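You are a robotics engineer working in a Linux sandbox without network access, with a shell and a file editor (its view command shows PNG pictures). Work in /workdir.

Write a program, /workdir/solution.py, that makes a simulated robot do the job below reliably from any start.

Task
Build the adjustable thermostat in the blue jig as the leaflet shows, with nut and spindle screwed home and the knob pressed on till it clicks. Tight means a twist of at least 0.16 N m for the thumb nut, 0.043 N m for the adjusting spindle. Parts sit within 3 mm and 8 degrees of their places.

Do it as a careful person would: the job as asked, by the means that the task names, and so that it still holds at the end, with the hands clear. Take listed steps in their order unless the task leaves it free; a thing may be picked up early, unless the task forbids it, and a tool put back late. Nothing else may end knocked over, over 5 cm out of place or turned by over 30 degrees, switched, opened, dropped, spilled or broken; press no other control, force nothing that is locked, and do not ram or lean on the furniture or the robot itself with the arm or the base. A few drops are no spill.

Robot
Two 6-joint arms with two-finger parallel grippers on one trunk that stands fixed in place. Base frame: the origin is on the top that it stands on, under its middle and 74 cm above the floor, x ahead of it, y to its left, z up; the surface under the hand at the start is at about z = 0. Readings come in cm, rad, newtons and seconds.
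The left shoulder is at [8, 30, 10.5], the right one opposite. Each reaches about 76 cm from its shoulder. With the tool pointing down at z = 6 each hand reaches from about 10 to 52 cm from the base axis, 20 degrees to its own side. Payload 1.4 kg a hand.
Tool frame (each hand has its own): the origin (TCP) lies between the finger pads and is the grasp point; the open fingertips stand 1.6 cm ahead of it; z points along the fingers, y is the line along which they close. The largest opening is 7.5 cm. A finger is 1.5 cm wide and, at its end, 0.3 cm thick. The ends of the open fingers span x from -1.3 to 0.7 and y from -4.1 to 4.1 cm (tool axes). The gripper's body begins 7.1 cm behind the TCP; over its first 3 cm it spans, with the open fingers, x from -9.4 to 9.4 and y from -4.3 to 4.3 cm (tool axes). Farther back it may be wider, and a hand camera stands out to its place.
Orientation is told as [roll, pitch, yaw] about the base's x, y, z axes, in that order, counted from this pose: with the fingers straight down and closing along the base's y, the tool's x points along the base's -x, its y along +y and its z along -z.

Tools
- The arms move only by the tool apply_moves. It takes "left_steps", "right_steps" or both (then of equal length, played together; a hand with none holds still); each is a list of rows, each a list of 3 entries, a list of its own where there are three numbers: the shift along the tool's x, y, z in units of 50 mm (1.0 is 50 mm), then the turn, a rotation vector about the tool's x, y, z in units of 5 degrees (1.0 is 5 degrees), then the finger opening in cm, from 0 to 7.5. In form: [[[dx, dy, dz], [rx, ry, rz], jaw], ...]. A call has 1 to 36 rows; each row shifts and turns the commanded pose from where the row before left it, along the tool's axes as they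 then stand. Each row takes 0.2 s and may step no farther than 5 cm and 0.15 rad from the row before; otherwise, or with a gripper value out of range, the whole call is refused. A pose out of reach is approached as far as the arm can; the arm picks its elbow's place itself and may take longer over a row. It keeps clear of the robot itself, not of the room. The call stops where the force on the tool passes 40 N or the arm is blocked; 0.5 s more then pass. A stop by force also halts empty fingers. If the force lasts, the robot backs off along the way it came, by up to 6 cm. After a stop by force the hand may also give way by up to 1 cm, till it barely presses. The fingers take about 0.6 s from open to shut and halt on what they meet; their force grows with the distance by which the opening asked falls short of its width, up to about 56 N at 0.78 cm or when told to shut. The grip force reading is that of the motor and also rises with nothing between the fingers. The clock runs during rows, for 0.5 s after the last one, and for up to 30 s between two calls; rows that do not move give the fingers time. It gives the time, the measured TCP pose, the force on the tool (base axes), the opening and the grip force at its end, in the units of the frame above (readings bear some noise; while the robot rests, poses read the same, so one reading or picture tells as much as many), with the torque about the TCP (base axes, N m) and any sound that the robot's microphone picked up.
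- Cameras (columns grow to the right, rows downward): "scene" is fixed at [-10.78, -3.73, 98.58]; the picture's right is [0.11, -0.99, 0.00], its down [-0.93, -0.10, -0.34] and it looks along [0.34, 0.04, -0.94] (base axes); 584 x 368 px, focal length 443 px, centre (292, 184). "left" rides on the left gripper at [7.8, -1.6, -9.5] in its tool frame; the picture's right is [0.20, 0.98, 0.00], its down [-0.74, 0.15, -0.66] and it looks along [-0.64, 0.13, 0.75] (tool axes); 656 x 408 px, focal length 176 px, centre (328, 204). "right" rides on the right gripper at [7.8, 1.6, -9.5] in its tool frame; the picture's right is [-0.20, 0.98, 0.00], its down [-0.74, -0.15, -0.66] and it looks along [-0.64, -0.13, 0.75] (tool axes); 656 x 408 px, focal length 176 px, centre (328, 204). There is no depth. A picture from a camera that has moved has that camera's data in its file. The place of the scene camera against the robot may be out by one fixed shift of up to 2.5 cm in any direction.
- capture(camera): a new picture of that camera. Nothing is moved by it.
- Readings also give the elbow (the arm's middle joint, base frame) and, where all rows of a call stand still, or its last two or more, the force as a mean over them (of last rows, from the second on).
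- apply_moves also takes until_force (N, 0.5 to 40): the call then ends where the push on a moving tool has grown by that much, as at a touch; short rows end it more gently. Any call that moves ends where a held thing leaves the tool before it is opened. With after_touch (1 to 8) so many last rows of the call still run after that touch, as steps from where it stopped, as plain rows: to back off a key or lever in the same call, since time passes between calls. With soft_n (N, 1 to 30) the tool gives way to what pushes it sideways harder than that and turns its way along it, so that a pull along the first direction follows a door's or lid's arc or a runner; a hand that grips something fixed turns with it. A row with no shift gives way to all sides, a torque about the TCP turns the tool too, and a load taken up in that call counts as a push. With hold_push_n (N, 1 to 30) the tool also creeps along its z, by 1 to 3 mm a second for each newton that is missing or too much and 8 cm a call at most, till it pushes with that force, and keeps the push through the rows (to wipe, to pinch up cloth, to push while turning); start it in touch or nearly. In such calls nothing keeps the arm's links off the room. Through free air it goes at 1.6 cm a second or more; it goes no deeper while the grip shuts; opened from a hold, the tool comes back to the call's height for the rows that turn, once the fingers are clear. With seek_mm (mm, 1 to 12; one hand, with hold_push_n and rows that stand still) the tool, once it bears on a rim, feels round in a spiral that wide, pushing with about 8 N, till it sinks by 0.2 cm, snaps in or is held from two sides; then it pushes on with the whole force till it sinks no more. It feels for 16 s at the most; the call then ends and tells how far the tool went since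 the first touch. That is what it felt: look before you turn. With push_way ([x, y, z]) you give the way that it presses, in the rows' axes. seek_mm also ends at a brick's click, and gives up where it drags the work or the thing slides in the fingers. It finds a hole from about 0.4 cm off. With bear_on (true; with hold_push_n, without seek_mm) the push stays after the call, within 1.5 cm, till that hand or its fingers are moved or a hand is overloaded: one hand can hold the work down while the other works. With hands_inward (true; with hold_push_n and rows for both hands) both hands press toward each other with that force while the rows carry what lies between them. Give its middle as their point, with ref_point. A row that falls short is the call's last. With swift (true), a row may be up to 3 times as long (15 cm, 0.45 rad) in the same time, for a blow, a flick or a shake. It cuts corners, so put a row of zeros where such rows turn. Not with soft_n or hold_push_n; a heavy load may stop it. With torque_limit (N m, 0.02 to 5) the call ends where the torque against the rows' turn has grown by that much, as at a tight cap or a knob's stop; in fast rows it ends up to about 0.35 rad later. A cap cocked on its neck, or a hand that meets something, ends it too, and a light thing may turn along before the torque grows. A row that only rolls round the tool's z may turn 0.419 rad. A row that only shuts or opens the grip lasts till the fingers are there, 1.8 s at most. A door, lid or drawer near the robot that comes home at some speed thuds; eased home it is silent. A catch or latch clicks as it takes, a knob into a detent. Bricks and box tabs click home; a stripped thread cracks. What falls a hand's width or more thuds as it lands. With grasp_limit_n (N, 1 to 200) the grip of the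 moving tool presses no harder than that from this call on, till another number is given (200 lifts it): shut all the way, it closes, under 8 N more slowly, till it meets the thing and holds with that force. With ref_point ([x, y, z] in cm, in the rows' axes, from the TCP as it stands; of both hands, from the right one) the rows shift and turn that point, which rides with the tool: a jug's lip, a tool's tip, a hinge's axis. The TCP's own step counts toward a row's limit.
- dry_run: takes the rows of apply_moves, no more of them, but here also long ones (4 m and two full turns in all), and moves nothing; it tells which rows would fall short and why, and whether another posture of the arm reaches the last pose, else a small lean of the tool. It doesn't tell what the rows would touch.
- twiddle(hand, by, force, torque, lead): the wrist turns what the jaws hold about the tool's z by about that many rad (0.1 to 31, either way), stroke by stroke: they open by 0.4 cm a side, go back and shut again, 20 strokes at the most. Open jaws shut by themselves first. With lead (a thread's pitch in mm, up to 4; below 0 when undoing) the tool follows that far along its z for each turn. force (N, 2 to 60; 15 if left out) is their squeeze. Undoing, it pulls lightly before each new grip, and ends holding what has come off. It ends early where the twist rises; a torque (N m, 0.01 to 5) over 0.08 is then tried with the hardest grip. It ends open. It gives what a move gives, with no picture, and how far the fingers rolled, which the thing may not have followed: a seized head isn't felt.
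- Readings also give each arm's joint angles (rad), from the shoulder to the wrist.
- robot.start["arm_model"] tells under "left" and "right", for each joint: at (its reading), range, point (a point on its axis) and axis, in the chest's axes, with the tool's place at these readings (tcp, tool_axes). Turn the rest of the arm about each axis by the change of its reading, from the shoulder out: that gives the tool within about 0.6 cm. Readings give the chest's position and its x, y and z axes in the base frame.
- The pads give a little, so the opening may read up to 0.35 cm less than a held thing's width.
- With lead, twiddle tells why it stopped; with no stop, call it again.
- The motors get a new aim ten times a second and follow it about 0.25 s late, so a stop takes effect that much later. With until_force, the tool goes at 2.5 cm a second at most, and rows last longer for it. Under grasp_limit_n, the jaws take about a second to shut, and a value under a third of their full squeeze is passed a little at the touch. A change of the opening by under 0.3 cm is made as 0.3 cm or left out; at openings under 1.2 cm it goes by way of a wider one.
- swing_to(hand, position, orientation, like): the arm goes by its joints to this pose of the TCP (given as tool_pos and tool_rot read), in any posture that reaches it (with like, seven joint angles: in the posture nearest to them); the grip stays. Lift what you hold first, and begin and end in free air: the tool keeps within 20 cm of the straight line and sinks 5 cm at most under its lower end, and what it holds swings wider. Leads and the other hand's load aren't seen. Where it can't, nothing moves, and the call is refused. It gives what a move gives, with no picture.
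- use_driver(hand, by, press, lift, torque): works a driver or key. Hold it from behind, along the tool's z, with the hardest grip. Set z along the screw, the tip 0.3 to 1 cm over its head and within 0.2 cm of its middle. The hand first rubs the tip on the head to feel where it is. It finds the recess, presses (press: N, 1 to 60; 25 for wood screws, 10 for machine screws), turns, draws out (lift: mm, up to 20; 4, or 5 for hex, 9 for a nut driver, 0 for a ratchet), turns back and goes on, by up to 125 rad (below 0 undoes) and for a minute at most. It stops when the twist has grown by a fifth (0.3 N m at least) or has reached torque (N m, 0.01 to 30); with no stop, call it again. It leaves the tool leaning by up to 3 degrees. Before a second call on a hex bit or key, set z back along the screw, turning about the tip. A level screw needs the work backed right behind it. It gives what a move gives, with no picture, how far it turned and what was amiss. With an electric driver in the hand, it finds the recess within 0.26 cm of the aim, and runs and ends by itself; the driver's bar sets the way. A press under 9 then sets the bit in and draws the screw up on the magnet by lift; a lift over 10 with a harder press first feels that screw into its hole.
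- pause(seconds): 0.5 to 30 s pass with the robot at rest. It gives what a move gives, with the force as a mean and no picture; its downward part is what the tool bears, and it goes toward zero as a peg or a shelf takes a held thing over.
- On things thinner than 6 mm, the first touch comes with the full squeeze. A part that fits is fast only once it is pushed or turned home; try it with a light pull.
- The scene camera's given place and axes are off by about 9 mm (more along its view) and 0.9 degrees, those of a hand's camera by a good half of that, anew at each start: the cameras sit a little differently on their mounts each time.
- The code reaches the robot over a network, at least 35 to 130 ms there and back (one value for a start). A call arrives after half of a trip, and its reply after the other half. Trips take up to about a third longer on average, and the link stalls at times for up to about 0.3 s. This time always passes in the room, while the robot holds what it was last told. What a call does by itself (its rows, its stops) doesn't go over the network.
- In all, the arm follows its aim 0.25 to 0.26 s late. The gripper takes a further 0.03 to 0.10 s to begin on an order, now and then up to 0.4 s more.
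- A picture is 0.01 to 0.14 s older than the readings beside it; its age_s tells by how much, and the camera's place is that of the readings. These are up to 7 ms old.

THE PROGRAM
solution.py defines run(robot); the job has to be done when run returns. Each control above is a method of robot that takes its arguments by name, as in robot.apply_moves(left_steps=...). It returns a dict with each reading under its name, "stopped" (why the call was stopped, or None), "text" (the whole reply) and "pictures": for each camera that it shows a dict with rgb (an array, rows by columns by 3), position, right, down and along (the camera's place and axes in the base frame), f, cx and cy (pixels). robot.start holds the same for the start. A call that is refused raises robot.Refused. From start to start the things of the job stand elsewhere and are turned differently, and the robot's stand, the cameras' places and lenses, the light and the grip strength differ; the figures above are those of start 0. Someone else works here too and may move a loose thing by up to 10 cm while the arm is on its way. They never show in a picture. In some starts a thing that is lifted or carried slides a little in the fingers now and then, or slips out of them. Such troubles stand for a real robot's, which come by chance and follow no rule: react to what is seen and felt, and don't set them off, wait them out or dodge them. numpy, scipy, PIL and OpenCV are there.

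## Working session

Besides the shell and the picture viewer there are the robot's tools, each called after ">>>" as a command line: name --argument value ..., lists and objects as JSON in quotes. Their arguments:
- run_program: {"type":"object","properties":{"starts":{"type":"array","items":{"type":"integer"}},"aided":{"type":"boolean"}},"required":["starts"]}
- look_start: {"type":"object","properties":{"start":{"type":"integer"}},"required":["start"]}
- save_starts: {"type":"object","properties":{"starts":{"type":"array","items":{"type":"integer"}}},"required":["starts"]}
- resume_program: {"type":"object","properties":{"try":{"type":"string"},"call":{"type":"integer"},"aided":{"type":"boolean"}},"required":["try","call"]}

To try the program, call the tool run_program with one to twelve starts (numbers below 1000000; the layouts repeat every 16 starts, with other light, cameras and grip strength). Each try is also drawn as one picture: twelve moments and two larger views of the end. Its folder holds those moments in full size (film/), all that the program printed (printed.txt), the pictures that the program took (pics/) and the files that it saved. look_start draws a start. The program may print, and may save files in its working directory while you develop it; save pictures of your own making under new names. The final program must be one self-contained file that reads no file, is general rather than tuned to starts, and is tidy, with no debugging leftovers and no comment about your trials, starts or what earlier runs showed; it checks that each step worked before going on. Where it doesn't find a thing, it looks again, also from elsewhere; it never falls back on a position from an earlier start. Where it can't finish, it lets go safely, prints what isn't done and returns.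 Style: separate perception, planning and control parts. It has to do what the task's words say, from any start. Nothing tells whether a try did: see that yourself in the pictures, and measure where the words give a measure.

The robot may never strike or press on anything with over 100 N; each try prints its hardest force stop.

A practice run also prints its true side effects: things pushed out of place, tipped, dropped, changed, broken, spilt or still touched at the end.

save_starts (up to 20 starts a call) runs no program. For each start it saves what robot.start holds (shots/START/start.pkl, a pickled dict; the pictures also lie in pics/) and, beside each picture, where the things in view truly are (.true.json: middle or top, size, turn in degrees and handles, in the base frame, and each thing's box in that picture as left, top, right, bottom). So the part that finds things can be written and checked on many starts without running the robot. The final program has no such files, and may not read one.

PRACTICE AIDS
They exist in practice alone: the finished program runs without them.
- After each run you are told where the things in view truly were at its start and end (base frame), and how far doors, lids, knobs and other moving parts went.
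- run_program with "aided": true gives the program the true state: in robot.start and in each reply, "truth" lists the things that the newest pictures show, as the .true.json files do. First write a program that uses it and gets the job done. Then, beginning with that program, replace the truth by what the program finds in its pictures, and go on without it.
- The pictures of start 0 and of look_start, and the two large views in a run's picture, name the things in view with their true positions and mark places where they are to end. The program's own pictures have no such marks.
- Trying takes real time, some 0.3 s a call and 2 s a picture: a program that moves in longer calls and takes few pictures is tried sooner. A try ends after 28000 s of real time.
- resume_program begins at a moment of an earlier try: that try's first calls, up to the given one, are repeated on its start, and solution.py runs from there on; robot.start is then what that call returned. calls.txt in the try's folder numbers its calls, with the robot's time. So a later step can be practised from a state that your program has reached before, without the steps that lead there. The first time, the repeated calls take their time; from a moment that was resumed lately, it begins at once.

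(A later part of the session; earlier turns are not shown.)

View /workdir/v/m.png

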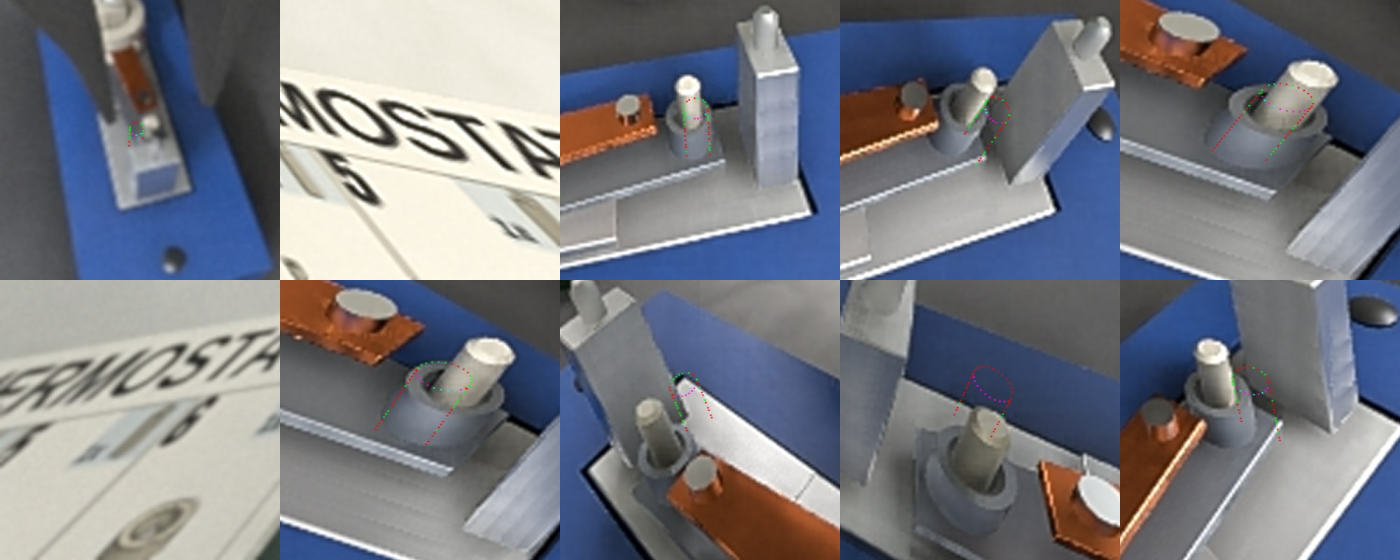

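```bash
cd /workdir && wc -l src/*.py && sed -n 1,330p src/i_job.py
```

```text
   301 src/a_geometry.py
   101 src/b_models.py
   433 src/c_fit.py
   361 src/d_find.py
    79 src/e_kinematics.py
   295 src/f_arm.py
   196 src/g_scene.py
   374 src/h_plan.py
   660 src/i_job.py
  2800 total
from h_plan import *
# =============================================================================
# Planning: the job, step by step
# =============================================================================

# Each part goes over or into the mouth of a guide.  Heights count from the bracket's foot: that of the
# part's seat, that at which it is let go, and that at which it is clear of everything.
Step = collections.namedtuple("Step", "name guide mouth seat release clear")
STUD, SLEEVE, SHAFT = (STUD_X, 0, STUD_TOP), (0, 0, 2.08), (0, 0, 4.68)
STEPS = (Step("bracket", "jig", (0, 0, 2.19), 0.0, 0.0, 0.3),
         Step("bimetal", "bracket", STUD, 0.5, 0.95, 4.2),
         Step("pin", "bimetal", (CUP_X, 0, CUP_TOP), 0.67, 0.84, 2.8),
         Step("tube", "bracket", STUD, 0.64, 1.4, 4.2),
         Step("spacer", "tube", SLEEVE, 0.62, 1.5, 4.2),
         Step("copper", "tube", SLEEVE, 1.24, 1.68, 4.2),
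         Step("spacer", "tube", SLEEVE, 1.36, 1.85, 4.2),
         Step("brass", "tube", SLEEVE, 1.98, 2.35, 4.2),
         Step("spacer", "tube", SLEEVE, 2.1, 2.28, 4.2),
         Step("bridge", "bracket", STUD, 2.76, 2.9, 4.2),
         Step("washer", "bracket", STUD, 2.94, 3.4, 4.2),
         Step("nut", "bracket", STUD, 3.58, 3.7, 4.2),
         Step("spindle", "bridge", (BUSH_X, 0, BUSH_TOP), 3.0, 3.05, 4.3),
         Step("ring", "spindle", SHAFT, 5.47, 6.05, 7.2),
         Step("knob", "spindle", SHAFT, 5.87, 6.7, 7.2))
YAW_AIM = {"bracket": 0.007, "bridge": 0.012, "bimetal": 0.012, "copper": 0.016, "brass": 0.016, "tube": 0.025}
TILT_AIM = {"tube": 0.025}      # along its guide, if not 0.045
SEEN_SEATED = {"washer": 0.43, "knob": 0.5}      # the share of its edges that shows a part on its seat, if not 0.62
IN_PLACE = np.array([0.3, 0.3, 0.3, 0.14, 0.14, 0.14])
OFF_SEAT = np.array([0.2, 0.2, 0.4, 0.2, 0.2, 0.15])      # how a part may hang on its guide
# Where a part that does not go on is aimed beside the mouth: x and y, and a turn in units of its yaw aim.
ASIDE = np.array([(-0.07, 0, 0), (0, 0, 1.5), (0.07, 0, 0), (0, 0, -1.5), (0, -0.06, 0), (0, 0.06, 0), (-0.12, 0, 0),
                  (0.12, 0, 0)])

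# A thread's pitch, the height of its part when home, that of the fingertips over the part's foot, the grip,
# and the twist in N m to be read.  The grip slips before the thread can strip.
Thread = collections.namedtuple("Thread", "pitch home bite grip twist")
THREADS = {"nut": Thread(0.08, 3.1, 0.5, 40.0, 0.22), "spindle": Thread(0.1, 2.48, 2.22, 26.0, 0.08)}
HOLD_DOWN = 6.0      # keeps the bracket in its pocket against the twist

OVERVIEWS = np.array([(0.45, -0.44, 1.33, 1.39, np.pi / 2, 1.72), (0.18, -0.37, 1.89, 1.42, np.pi / 2, 0.63),
                      (0.14, -0.53, 1.92, 1.39, np.pi / 2, -1.0), (-0.5, -0.44, 1.5, 1.39, np.pi / 2, 0.0)])
# The searches for a part gone astray: how far around, the score that will do, and whether it may have fallen over.
SEARCHES = ((13.0, LIKELY + 0.1, False), (100.0, LIKELY, False), (100.0, LIKELY, True), (20.0, LIKELY - 0.1, True))
GRIP_FORCE = 20.0
ROUGH = np.array([0.12, 0.12, 0.15, 0.03, 0.03, 0.03])
GRIPPING = np.array([0.06, 0.03, 0.05, 0.015, 0.025, 0.025])


class Mishap(Setback):
    """The load has to be gripped anew."""


class Failure(Exception):
    """The job cannot be finished."""


def slack(part, shift, angle):
    """How a part may be off in the fingers; a slim one's lean gets less play, as the fingers' shadow misleads about it."""
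    return spread(shift, np.multiply(angle, (0.5, 0.3, 1) if part.name in ("pin", "tube") else 1))


class Job:
    def __init__(self, robot):
        self.scene = Scene(robot)
        self.rig, self.belief, self.planner = self.scene.rig, self.scene.belief, Planner(self.scene)
        self.stack, self.seats, self.last_seen, self.fallen = [], {}, {}, set()
        self.source, self.asides, self.twists = None, ASIDE, collections.defaultdict(list)

    # ---- getting about ----

    def go(self, arm, posture):
        for margin in ROUTE_MARGIN * np.array([1.0, 1.0, 0.6, 0.3]):
            route = self.planner.route(arm, posture, margin=margin)
            with contextlib.suppress(Balk):
                if route:
                    return arm.glide(route)
                way_out = self.planner.way_out(arm)
                if way_out is not None:
                    arm.glide([way_out], pace=1.5)
        raise Setback(f"there is no clear way for the {arm.side} arm")

    def park(self, *arms):
        for arm in sorted(arms, key=lambda arm: -arm.hand.place[2]):
            if np.abs(arm.q - PARKED).max() > 0.1:
                self.go(arm, PARKED)

    def go_over(self, arm, hand, heights):
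        """Takes the hand to the first of these heights over the pose that is in easy reach."""
        postures, margins = arm.posture(np.array([raised(hand, height) for height in heights]))
        self.go(arm, postures[np.argmax(np.minimum(margins, 0.06))])

    def go_and_see(self, arm, sights, distances, elevations, **wishes):
        """Takes the arm's camera to where it sees these points, if it can."""
        for _ in range(2):
            route = self.planner.viewpoint(arm, sights, distances, elevations, **wishes)
            with contextlib.suppress(Balk):
                if route:
                    arm.glide(route)
                    return True
        return False

    def view_anew(self, arm, sights, views):
        """A close view of these points from another side than the views so far."""
        sides = unit([(view.camera.place - sights.mean(0)) * [1, 1, 0] for view in views])
        with contextlib.suppress(Setback):
            self.park(self.rig.other(arm))
        self.go_and_see(arm, sights, (8, 13), (0.3, 0.9),
                        merit=lambda towards: -((towards @ sides.T) ** 2).mean(1) - 0.5 * (towards @ sides.T).max(1))
        return self.scene.frozen_views(arm)

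    def arms_by_distance(self, thing):
        """Both arms, the one that stands nearer to the thing last."""
        return sorted(self.rig.arms, key=lambda arm: -np.linalg.norm(arm.foot.place - thing.place))

    def rise(self, arm, height):
        """Lifts the hand straight up, at first in fine steps."""
        start = arm.hand.world
        for lift in (0.35, 0.8):
            arm.settle(arm.hand, raised(start, lift), np.array([0.06, 0.06, 0.2, 0.03, 0.03, 0.03]), 2)
        postures, margins = arm.posture(np.array([raised(start, lift) for lift in np.linspace(0.8, height, 6)]))
        arm.glide([arm.q + postures[max(0, (margins > 0.04).sum() - 1)] - postures[0]], pace=1.0)

    def servo(self, arm, frame, goal, tolerance, watchers, tries=4):
        """Moves and looks in turn till the frame is seen to be at the goal."""
        for _ in range(tries):
            arm.settle(frame, goal(), tolerance)
            self.scene.look(*watchers)
            if (np.abs(miss_of(frame, goal())) < 1.4 * tolerance).all():
                return True
        return False

    # ---- getting to know the table ----

    def calibrate(self, arm):
        """Measures the camera's mount with the fingers held up against the wall."""
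        arm.relax()
        arm.glide([arm.q - 0.35 * SHOULDER, PARKED])
        for roll in (0.0, 0.5, -0.5):
            arm.glide([PARKED + roll * WRIST_ROLL])
            fitted = 0
            for gap in (MAX_GAP, 4.0, 1.3):
                arm.open(gap)
                fitted += self.scene.fit_fingers(arm)
            if fitted > 1:
                return
        raise Setback(f"the {arm.side} camera does not show its fingers")

    def set_up(self):
        for arm in self.rig.arms:
            self.calibrate(arm)
        views = []
        for swing, least_match in ((0.0, 0.8), (-0.2, 0.72), (0.15, 0.64), (-0.1, 0.56)):
            for arm in self.rig.arms:
                for posture in OVERVIEWS:
                    arm.glide([posture + swing * BASE_YAW])
                    views.append(self.scene.keep_view(arm))
                arm.glide([PARKED])
            if self.scene.find_scenery(views, least_match):
                return
        raise Setback("the jig, the board and the rack are not to be seen")

    def open_table(self, radius=46.0):
        """The cells around the work in which a part may lie within reach."""
        feet, middle = [arm.foot for arm in self.rig.arms], self.scene.fixtures["jig"].place - (0, 8, 0)
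        in_reach = np.any([around(foot.place, 54.0) for foot in feet], axis=0) & around(middle, radius)
        standing = footprint([*feet, self.scene.trunk]) | grown(footprint(self.scene.leaflets), 1.5)
        return in_reach & (CELLS[..., 0] > -3) & (CELLS[..., 0] < FAR_EDGE) & ~standing

    def survey(self, area, sharpness, distances, elevations):
        """Takes stills till they show the area with so many pixels to the cm, as far as the arms get."""
        stills, points, lacking = [], at_level(CELLS, 1.0), area.copy()
        (left, right), across, few = self.rig.arms, CELLS[..., 1], min(10 / CELL ** 2, 0.2 * area.sum())
        for arm, share in ((left, across > -4), (right, across < 12), (left, across > -12)):
            while (lacking & share).any():
                crowd = cv2.GaussianBlur(np.float32(lacking & share), (0, 0), 5 / CELL) * (lacking & share)
                middle = CELLS[np.unravel_index(crowd.argmax(), crowd.shape)]
                sights = points[lacking & around(middle, 12.0)]
                if len(sights) <= few:
                    break
                share = share & ~around(middle, 6.0)
                self.park(self.rig.other(arm))
                if self.go_and_see(arm, sights[::len(sights) // 40 + 1], distances, elevations):
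                    stills.append(self.scene.still(arm))
                    lacking &= stills[-1].sample(points)[1] < sharpness
        return stills

    def find_parts(self, names, area, least_score, fallen=False):
        """Looks for these parts in the area, and more closely where it is in doubt."""
        self.park(*self.rig.arms)
        known = self.scene.to_strangers
        self.scene.to_strangers = known * ~area
        try:
            stills = self.survey(area, 6.0, (18, 27), (0.9, 1.4))
        finally:
            self.scene.to_strangers = known
        visits = np.zeros(area.shape)
        for tries_left in range(5, -1, -1):
            results = [(name, *self.scene.identify(stills, name, area, least_score, fallen))
                       for name in sorted(names, key=BY_SIZE.index)]
            if not self.stack and len(names) > 1:
                self.scene.note_strangers(stills)
            names, unsure = [], []
            for name, part, doubts in results:
                spots = [around(carry(where, SHAPES[name].middle), 2.0) for where in doubts]
                spots = [spot for spot in spots if visits[spot].sum() < 1.2 * spot.sum()]
                names, unsure = names + [name] * bool(spots), unsure + [part] * bool(spots)
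                for spot in spots if tries_left else ():
                    stills += self.survey(spot, 8.0, (13, 18), (0.75, 1.15))
                    visits += spot
            for part in filter(None, unsure):
                self.scene.parts.remove(part)
                self.last_seen.setdefault(part.name, part.middle)

    def take_stock(self):
        self.find_parts([step.name for step in STEPS], self.open_table(40.0), LIKELY)

    def loose(self, name):
        return next((part for part in self.scene.parts if part.name == name and part not in self.stack), None)

    def lose(self, part, fallen=True):
        """Notes that the part is no longer where it was believed to be, and whether it may have fallen over."""
        self.scene.parts.remove(part)
        self.last_seen[part.name] = part.middle
        if fallen:
            self.fallen.add(part.name)

    def search(self, name, radius, least_score):
        """Looks for a part that has gone astray around the place where it was last."""
        count, middle = len(self.scene.parts), self.last_seen.get(name, self.foot[:3, 3])
        self.find_parts([name], self.open_table() & around(middle, radius), least_score, name in self.fallen)
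        return self.scene.parts[-1] if len(self.scene.parts) > count else None

    def search_bridge(self):
        """Looks closely for the washer on the bridge, against which it has no tint of its own."""
        bridge = next(part for part in self.stack if part.name == "bridge")
        spots = [(x, y, 0.19) for x, y in itertools.product(np.arange(0, 4.6, 0.07), np.arange(-0.84, 0.9, 0.07))
                 if not 0.1 < np.hypot(x, y) < 0.93 and np.hypot(x - BUSH_X, y) > 1.33]
        arm = self.arms_by_distance(bridge)[-1]
        views = self.scene.frozen_views(arm)
        for _ in range(3):
            views += self.view_anew(arm, carry(bridge.world, spots[::40]), views)
        poses = np.array([bridge.world @ pose(spot) for spot in spots])
        return self.scene.identify_by_edges(views[1:], "washer", poses, self.stack[0])

    def locate(self, name):
        """The loose part of this name, searched for farther and farther if need be."""
        for radius, least_score, fallen in SEARCHES:
            if fallen:
                self.fallen.add(name)
            part = self.loose(name) or self.search(name, radius, least_score) or name == "washer" and self.search_bridge()
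            if part:
                return part
        raise Failure(f"the {name} is nowhere to be seen")

    # ---- places in the thermostat ----

    def guide(self, step):
        return next(thing for thing in (self.scene.fixtures["jig"], *self.stack) if thing.name == step.guide)

    @property
    def foot(self):
        """The pose of the bracket, or of its place in the jig."""
        return self.stack[0].world if self.stack else self.scene.fixtures["jig"].world @ pose(JIG_FLOOR * UP)

    def mouth(self, step):
        """Where the guide's mouth is, in the bracket's axes."""
        return carry(inverse(self.foot) @ self.guide(step).world, step.mouth)

    def on_guide(self, step, height):
        """The pose of the step's part at this height."""
        return self.foot @ pose((*self.mouth(step)[:2], height))

    def in_jig(self, part):
        return inverse(self.scene.fixtures["jig"].world) @ part.world

    def note_seat(self, part):
        """Notes where a fitted part is to stay: as it is, on the jig's middle line."""
        self.seats[part] = pose((0, -self.in_jig(part)[1, 3], 0)) @ self.in_jig(part)

    def height_of(self, part):
        return carry(inverse(self.foot), part.place)[2]

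    # ---- handling ----

    def reach_down(self, arm, hand):
        """Takes the open hand down to the pose that `hand` gives."""
        tip = Frame(pose(TIP * UP), arm.hand)
        for height, tolerance in ((1.6, ROUGH), (0.7, ROUGH * [1, 0.5, 1, 1, 1, 1]), (0.0, GRIPPING)):
            self.servo(arm, tip, lambda: raised(hand() @ tip.local, height), tolerance, [arm], 3)

    def pick(self, part, way):
        arm = way.arm
        arm.open(way.width + SPARE_GAP)
        self.go_over(arm, part.world @ way.hold, (4.0, 3.0, 2.0))
        self.belief.widen(part, spread((0.1, 0.1, 0), 0), np.eye(3))
        if part.parent is None and self.scene.shown(self.scene.look(arm), part) < 0.45:
            self.lose(part, fallen=False)
            raise Setback(f"the {part.name} is not where it was")
        self.reach_down(arm, lambda: part.world @ way.hold)
        arm.shut(GRIP_FORCE)
        if abs(arm.gap - way.width + 0.1) > min(0.3, 0.45 * way.width):
            self.lose(part)
            raise Setback(f"the fingers missed the {part.name}")
        self.source = None if part.parent else part.world
        self.take(arm, part, way.hold)
        self.scene.look(arm)
        self.rise(arm, 3.0 if self.source is not None else 5.0)

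    def take(self, arm, part, hold):
        """Notes that the part is in the hand, which has squared it up between the pads."""
        twist = twist_between(hold, inverse(part.world) @ arm.hand.world) * [1, 0, 1, 1, 1, 0]
        part.parent, part.local, arm.load = arm.hand, inverse(hold @ pose(twist[:3], twist[3:])), part
        self.belief.reset(part, slack(part, (0.08, 0.02, 0.06), (0.03, 0.03, 0.015)), arm.hand.world[:3, :3])

    def check_load(self, arm, watchers):
        """Measures anew how the load sits in the fingers."""
        part = arm.load
        self.belief.widen(part, slack(part, (0.03, 0.01, 0.03), (0.01, 0.015, 0.005)), arm.hand.world[:3, :3])
        fit = self.scene.look(*watchers, wary=True)
        if arm.gap < 0.12 or (fit.seen(part, faint=True) > 60 and fit.match(part, faint=True) < 0.42):
            raise Mishap(f"the {part.name} is not in the fingers as it was")

    def set_down(self, arm, goal):
        """Lays the load down at this pose, from which it may topple."""
        part = arm.load
        self.go_over(arm, goal @ inverse(part.local), (3.0, 2.0))
        with contextlib.suppress(Mishap):
            self.check_load(arm, [arm])
        for height in (1.2, 0.5, 0.05):
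            self.servo(arm, part, lambda: raised(goal, height), np.array([0.05, 0.05, 0.07, 0.04, 0.04, 0.08]), [arm], 2)
```

```bash
cd /workdir && sed -n 330,800p src/i_job.py
```

```text
            self.servo(arm, part, lambda: raised(goal, height), np.array([0.05, 0.05, 0.07, 0.04, 0.04, 0.08]), [arm], 2)
        props = [thing for thing in self.scene.things if thing is not part]
        topples = rise_between(part.shape, goal, draped(part.shape, goal, props)) > 0.12
        self.let_go(arm, raised(part.world, goal[2, 3] - part.place[2]), 0.15, spare=2.5 if topples else 0.7)
        if topples:
            self.lose(part)
        self.rise(arm, 3.0 + part.shape.box[1, 2] / 2)
        self.scene.look(arm)

    def let_go(self, arm, where, doubt, parent=None, spare=0.7):
        arm.open(arm.gap + spare)
        self.scene.rest(arm.load, where, doubt, doubt, parent)
        self.belief.widen(arm.load, spread((0, 0, 0.05), (0.02, 0.02, 0)))
        arm.load = None

    def watch(self, arm, sights, hands):
        """Brings the other hand's camera to where it sees these points from the side, while the arm works."""
        other, along = self.rig.other(arm), unit((arm.camera.place - sights.mean(0)) * [1, 1, 0])
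        for distances in ((10, 22), (20, 32)):
            if self.go_and_see(other, sights, distances, (0.12, 0.9), company=hands,
                               merit=lambda towards: -0.8 * (towards @ along) ** 2 - 0.4 * towards[:, 2]):
                return [arm, other]
        return [arm]

    def loosen(self, part):
        """Allows for what a touch may have shifted."""
        self.belief.widen(part, slack(part, 0.02, 0.01))
        for thing in self.stack:
            play = 0.03 if thing.name == "tube" else 0.02 if thing is self.stack[-1] else 0.005
            self.belief.widen(thing, spread((0.015, 0.015, 0.004), (0.006, 0.004, play * (thing.name not in ROUND))))

    def highest(self, step, height):
        """How high a part that is aimed at this height may stop and still count as being on its guide."""
        return np.clip(self.mouth(step)[2] - 0.3, height + 0.17, height + 0.4)

    def lower(self, arm, step, goal, watchers):
        """Takes the load from just over the guide's mouth down to where it is let go; tells whether it got there."""
        part, entry = arm.load, self.mouth(step)[2]
        rest = entry - 0.3 - step.release
        for height in np.linspace(entry - 0.3, step.release, int(rest / 0.9 + 1.8)) if rest > 0.15 else [step.release]:
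            sideways, tilt = (0.035, 0.045) if height > entry - 0.5 else (0.06, TILT_AIM.get(part.name, 0.045))
            tolerance = np.array([sideways, sideways, 0.07, tilt, tilt, 1.3 * YAW_AIM.get(part.name, 0.1)])
            arm.settle(part, goal(height), tolerance, 4)
            self.loosen(part)
            self.scene.look(*watchers)
            if self.height_of(part) > self.highest(step, height):
                return False
        return True

    def thread_on(self, arm, step, spin):
        """Brings the load over the guide and down along it; gives the arms that watch."""
        part, entry, yaw, aside = arm.load, self.mouth(step)[2], YAW_AIM.get(step.name, 0.1), np.zeros(3)

        def goal(height):
            return self.on_guide(step, height) @ pose((*aside[:2], 0), aside[2] * yaw * (step.name not in ROUND)) @ spin

        def hand_at(height):
            return goal(height) @ inverse(part.local)
        self.go_over(arm, hand_at(step.clear), (2.5, 1.8, 1.2))
        rim = carry(self.on_guide(step, entry), [(0.5 * np.cos(a), 0.5 * np.sin(a), z) for a in QUARTERS for z in (-0.3, 0.3)])
        low = part.shape.edges[part.shape.edges[:, 2] < 0.65, :3]
        sights = np.vstack([rim, carry(goal(entry + 0.2), low[::len(low) // 12])])
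        watchers = self.watch(arm, sights, [hand_at(entry + 0.2), hand_at(step.release)])
        self.scene.look(*watchers)
        rough, fine = np.array([0.07, 0.07, 0.1, 0.018, 0.018, yaw]), np.array([0.025, 0.025, 0.07, 0.035, 0.035, yaw])
        self.servo(arm, part, lambda: goal(step.clear + 0.8), rough, watchers, 1)
        self.check_load(arm, watchers)
        for height in np.arange(step.clear + 0.3, entry + 0.5, -0.9):
            self.servo(arm, part, lambda: goal(height), rough, watchers, 2)
        for _ in range(7):
            for tries in (2, 4):
                if self.servo(arm, part, lambda: goal(entry + 0.16), fine, watchers, tries):
                    break
                if self.height_of(part) > entry + 0.6:
                    raise Mishap(f"something is in the way of the {part.name}")
            if self.lower(arm, step, goal, watchers):
                return watchers
            self.servo(arm, part, lambda: goal(entry + 0.5), rough, watchers, 1)
            self.loosen(part)
            self.check_load(arm, watchers)
            if part.name in BLADES and step.seat + arm.overreach + 0.06 > self.highest(step, step.release):
                raise Mishap(f"the {part.name} has slid too far up between the fingers")
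            aside, self.asides = self.asides[0], np.roll(self.asides, -1, 0)
        raise Setback(f"the {part.name} does not go onto the {step.guide}")

    def mount(self, arm, step, spin):
        """Threads the load on, after a setback anew with the other hand looking from elsewhere."""
        for tries_left in (2, 1, 0):
            try:
                return self.thread_on(arm, step, spin)
            except Setback as setback:
                if isinstance(setback, Mishap) or arm.gap < 0.12 or not tries_left:
                    raise
                print(f"Trying again to thread the {step.name} on: {setback}.")
            self.park(self.rig.other(arm))
            if self.height_of(arm.load) < step.clear + 0.5:
                self.rise(arm, step.clear + 1.5 - self.height_of(arm.load))

    def press_home(self, arm, step, spin, watchers):
        """Pushes the load on, harder and harder; tells whether it has clicked."""
        part, sounds = arm.load, self.rig.sounds
        sounds.clear()
        arm.shut(200.0)
        for force in [*range(4, 37, 3)] * 2:
            hand = self.on_guide(step, max(self.height_of(part), step.seat + 0.1) - 0.05) @ spin @ inverse(part.local)
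            with contextlib.suppress(Setback):
                arm.push(part.place, force, arm.posture(hand)[0])
            self.loosen(part)
            self.scene.look(*watchers)
            if any("snap" in sound or "click" in sound for sound in sounds):
                arm.relax()
                return True
        arm.relax()
        return False

    def wind(self, arm, thread, commands, stride):
        """Turns the grip along the commands, till two of the last readings are well over the idle twist."""
        twists, row = self.twists[thread], 1
        while row < len(commands):
            twists.append(arm.trace(commands[row:row + stride]))
            rises, row = np.array(twists[-4:]) - np.median(twists), row + stride
            if (rises > thread.twist).sum() > 1 and rises[-1] > 0.5 * thread.twist:
                return True
            if rises[-1] > 0.5 * thread.twist:
                stride = 1
        return False

    def screw_home(self, part, step):
        thread, width = THREADS[part.name], CONTACTS[part.name][0][3]

        def hand(lift=0.0):
            return self.on_guide(step, self.height_of(part) + thread.bite + TIP + lift) @ pose(rotation=TOOL_DOWN)
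        arm, turns = self.planner.stroke(hand())
        tip, top = Frame(pose(TIP * UP), arm.hand), part.shape.box[1, 2] - thread.bite
        self.park(self.rig.other(arm))
        arm.open(width + 1.2)
        self.go_over(arm, hand() @ turns[0], top + np.array([2.0, 1.5, 1.0]))
        for lift in np.arange(top + 0.5, 0.5, -1.0):
            self.servo(arm, tip, lambda: hand(lift) @ turns[0] @ tip.local, ROUGH, [arm], 2)
        for _ in range(20):
            if self.scene.look(arm).match(part, faint=True) < 0.42:
                raise Setback(f"the {part.name} is not where it was")
            self.servo(arm, tip, lambda: hand() @ turns[0] @ tip.local, GRIPPING * [1, 1.3, 2, 1.7, 1, 4], [arm])
            to_go = self.height_of(part) - thread.home
            arm.shut(thread.grip)
            sinks = np.linspace(0, 0.6 * thread.pitch, len(turns))
            postures = arm.posture(np.array([hand(-sink) @ turned for sink, turned in zip(sinks, turns)]))[0]
            commands = arm.led(postures) + arm.yielding(postures, part.place, HOLD_DOWN)
            tight = self.wind(arm, thread, commands, 2 if to_go < 0.16 else 4 if to_go < 0.3 else 8)
            arm.trace([arm.q - SAG])
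            arm.open(width + 1.2)
            to_go = max(to_go - 0.4 * thread.pitch, -0.05)
            self.scene.rest(part, self.on_guide(step, thread.home + to_go), 0.03, 0, self.stack[0])
            self.belief.widen(part, spread((0, 0, 0.1), (0.02, 0.02, 0)))
            self.loosen(part)
            self.scene.look(arm)
            if tight and self.height_of(part) < thread.home + 0.2:
                self.rise(arm, top + 1.5)
                return True
            row = np.abs(postures[:, 5] - arm.q[5]).argmin()
            arm.trace(arm.led(arm.posture(hand(0.1) @ turns[max(row, 1)::-1])[0]))
            arm.relax()
        raise Setback(f"the {part.name} does not come tight")

    # ---- the steps ----

    def examine(self, part, seat, views, arm, least_extra):
        """Measures a part near its seat, from more sides if the views will not do; tells how well it shows."""
        enough = SEEN_SEATED.get(part.name, 0.62)
        sights = carry(seat, part.shape.edges[::len(part.shape.edges) // 20, :3])
        for extra in range(4):
            if extra:
                views = views + self.view_anew(arm, sights, views)
            fit = self.scene.measure(part, seat, views)
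            plain = fit.match(part, faint=True) > enough and fit.seen(part, faint=True) > (100 if part.name == "pin" else 50)
            if plain and extra >= least_extra:
                break
        lead = 15 + 0.12 * fit.seen(part, faint=True)
        return self.scene.relocate(part, views, fit, pose(part.middle), OFF_SEAT, lead).match(part, faint=True) / enough

    def is_askew(self, part, step):
        miss = twist_between(self.on_guide(step, step.seat), part.world)
        yaw = 0.0 if part.name in (*ROUND, "tube") else miss[5] / (0.055 if part.name == "bimetal" else 0.09)
        return np.abs([*miss[:3] / 0.27, tilt_of(inverse(self.foot) @ part.world) / 0.11, yaw]).max() > 1

    def check_seat(self, part, step, watchers=None):
        """Makes sure that the part sits in its place, looking closer if it seems not to; if not, it counts as loose again."""
        watchers = watchers or self.arms_by_distance(part)
        for seat, least_extra in ((part.world, 0), (self.on_guide(step, step.seat), 3)):
            shown = self.examine(part, seat, self.scene.frozen_views(*watchers), watchers[-1], least_extra)
            if shown < 0.9:
                self.lose(part)
                if self.search(part.name, 13.0, LIKELY + 0.1):
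                    raise Setback(f"the {part.name} has not stayed on its seat")
                if shown < 0.7:
                    raise Setback(f"the {part.name} is not to be seen on its seat")
                self.scene.parts.append(part)
            if not self.is_askew(part, step):
                self.stack.append(part)
                return self.note_seat(part)
        raise Setback(f"the {part.name} sits askew")

    def fit_part(self, step):
        """Takes the step's part to its seat, by way of the table if one grip will not do; tells whether it is there."""
        part = self.locate(step.name)
        goal, rise = self.on_guide(step, step.release), max(step.clear, STUD_TOP) + 1.0 - step.release
        self.park(*self.rig.arms)
        way, direct = self.planner.move_for(part, goal, rise)
        if not way and part.parent and step.name != "knob":
            self.check_seat(part, step)
            return True
        if not way:
            if part.parent is None:
                self.lose(part, fallen=False)
            raise Setback(f"no grip takes the {part.name} to its seat")
        arm, spin = way.arm, inverse(goal) @ way.goal
        self.pick(part, way)
        if not direct:
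            self.set_down(arm, way.goal)
            return False
        watchers = self.mount(arm, step, spin)
        loose = step.name == "knob" and not self.press_home(arm, step, spin, watchers)
        bearer = self.guide(step) if step.name in ("bracket", "pin") else self.stack[0]
        self.let_go(arm, self.on_guide(step, step.seat) @ spin, 0.04, bearer)
        with contextlib.suppress(Setback):
            self.rise(arm, rise + 0.5)
        if loose:
            raise Setback("the knob does not click")
        self.check_seat(part, step, watchers)
        return True

    def straighten(self, strip, step):
        """Swings the strip about the stud into line by closing the fingers to the width of its cup."""
        self.park(*self.rig.arms)
        way = self.planner.pinch(strip, self.on_guide(step, step.seat))
        if not way:
            raise Setback("there is no room for the hand")
        way.arm.open(2.6)
        self.go_over(way.arm, way.goal @ way.hold, (4.5, 3.5))
        self.scene.look(way.arm)
        self.reach_down(way.arm, lambda: self.on_guide(step, step.seat) @ way.hold)
        for gap in (1.6, 0.8, 0.8, 0.8, 1.4, 2.2):
            way.arm.open(gap)
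        self.scene.rest(strip, self.on_guide(step, step.seat), 0.03, 0.025, strip.parent)
        self.rise(way.arm, 4.5)

    def check_pin(self):
        """Makes sure that the pin still stands in its cup, or sets it in anew; tells how far out of line it is."""
        pin, step = next(part for part in self.stack if part.name == "pin"), STEPS[2]
        self.stack.remove(pin)
        try:
            self.check_seat(pin, step)
        except Setback as setback:
            print(f"Setting the pin in anew: {setback}.")
            self.carry_out(step)
        return abs(carry(inverse(self.foot), self.stack[-1].middle)[1])

    def keep_pin(self):
        """Sees to it that the bimetal, which swings at the least touch, holds the pin in line."""
        for allowed in (0.16, 0.21, 0.26, np.inf):
            if self.check_pin() < allowed:
                return
            try:
                self.straighten(self.stack[1], STEPS[1])
            except Setback as setback:
                print(f"The bimetal was not straightened: {setback}.")
                self.free_hands()

    def free_hands(self):
        """Puts back what a hand still holds, and lifts the hands clear of the work."""
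        for arm in self.rig.arms:
            with contextlib.suppress(Setback):
                if arm.load and arm.gap > 0.12:
                    self.rise(arm, 4.5)
                    self.park(self.rig.other(arm))
                    spot = next(self.planner.free_spots(arm.load, np.eye(4), arm.load.place))
                    self.set_down(arm, pose((*spot[:2, 3], 0), yaw_of(arm.load.world)) if self.source is None else self.source)
            if arm.load:
                self.lose(arm.load)
                arm.load = None
            with contextlib.suppress(Setback):
                if not arm.jaw:
                    arm.open(arm.gap + 0.7)
                if arm.hand.place[2] < 12:
                    self.rise(arm, 4.5)

    def persist(self, what, action):
        """Repeats an action till it works, freeing the hands after each setback."""
        self.planner.whim, self.asides = 0.0, ASIDE
        for _ in range(12):
            try:
                if action():
                    return
            except Setback as setback:
                print(f"Trying again to {what}: {setback}.")
                self.planner.whim += 0.15
                self.free_hands()
        raise Failure(f"it was not possible to {what}")

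    def carry_out(self, step):
        if step.name == "brass":      # the last moment at which the cup and the pin can be got at
            self.keep_pin()
        self.persist(f"fit the {step.name}", lambda: self.fit_part(step))
        if step.name in THREADS:
            self.persist(f"screw the {step.name} home", lambda: self.screw_home(self.stack[-1], step))
            self.note_seat(self.stack[-1])

    def shifted(self):
        """The names of the parts that have been seen to leave their seats since they were fitted."""
        return [part.name for part in self.stack if (np.abs(twist_between(self.seats[part], self.in_jig(part))) > IN_PLACE).any()]

    def withdraw(self):
        self.free_hands()
        for arm in self.rig.arms * 2:
            with contextlib.suppress(Setback):
                self.park(arm)


def run(robot):
    job, steps = Job(robot), list(STEPS)
    try:
        job.set_up()
        job.take_stock()
        while steps:
            job.carry_out(steps[0])
            steps.pop(0)
        shifted = ", ".join(job.shifted())
        print(f"All parts are fitted, but not in place any more: {shifted}." if shifted else "The thermostat is built.")
    except (Setback, Failure) as reason:
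        print(f"Stopped, as {reason}. Not done: {', '.join(step.name for step in steps)}.")
    job.withdraw()
```

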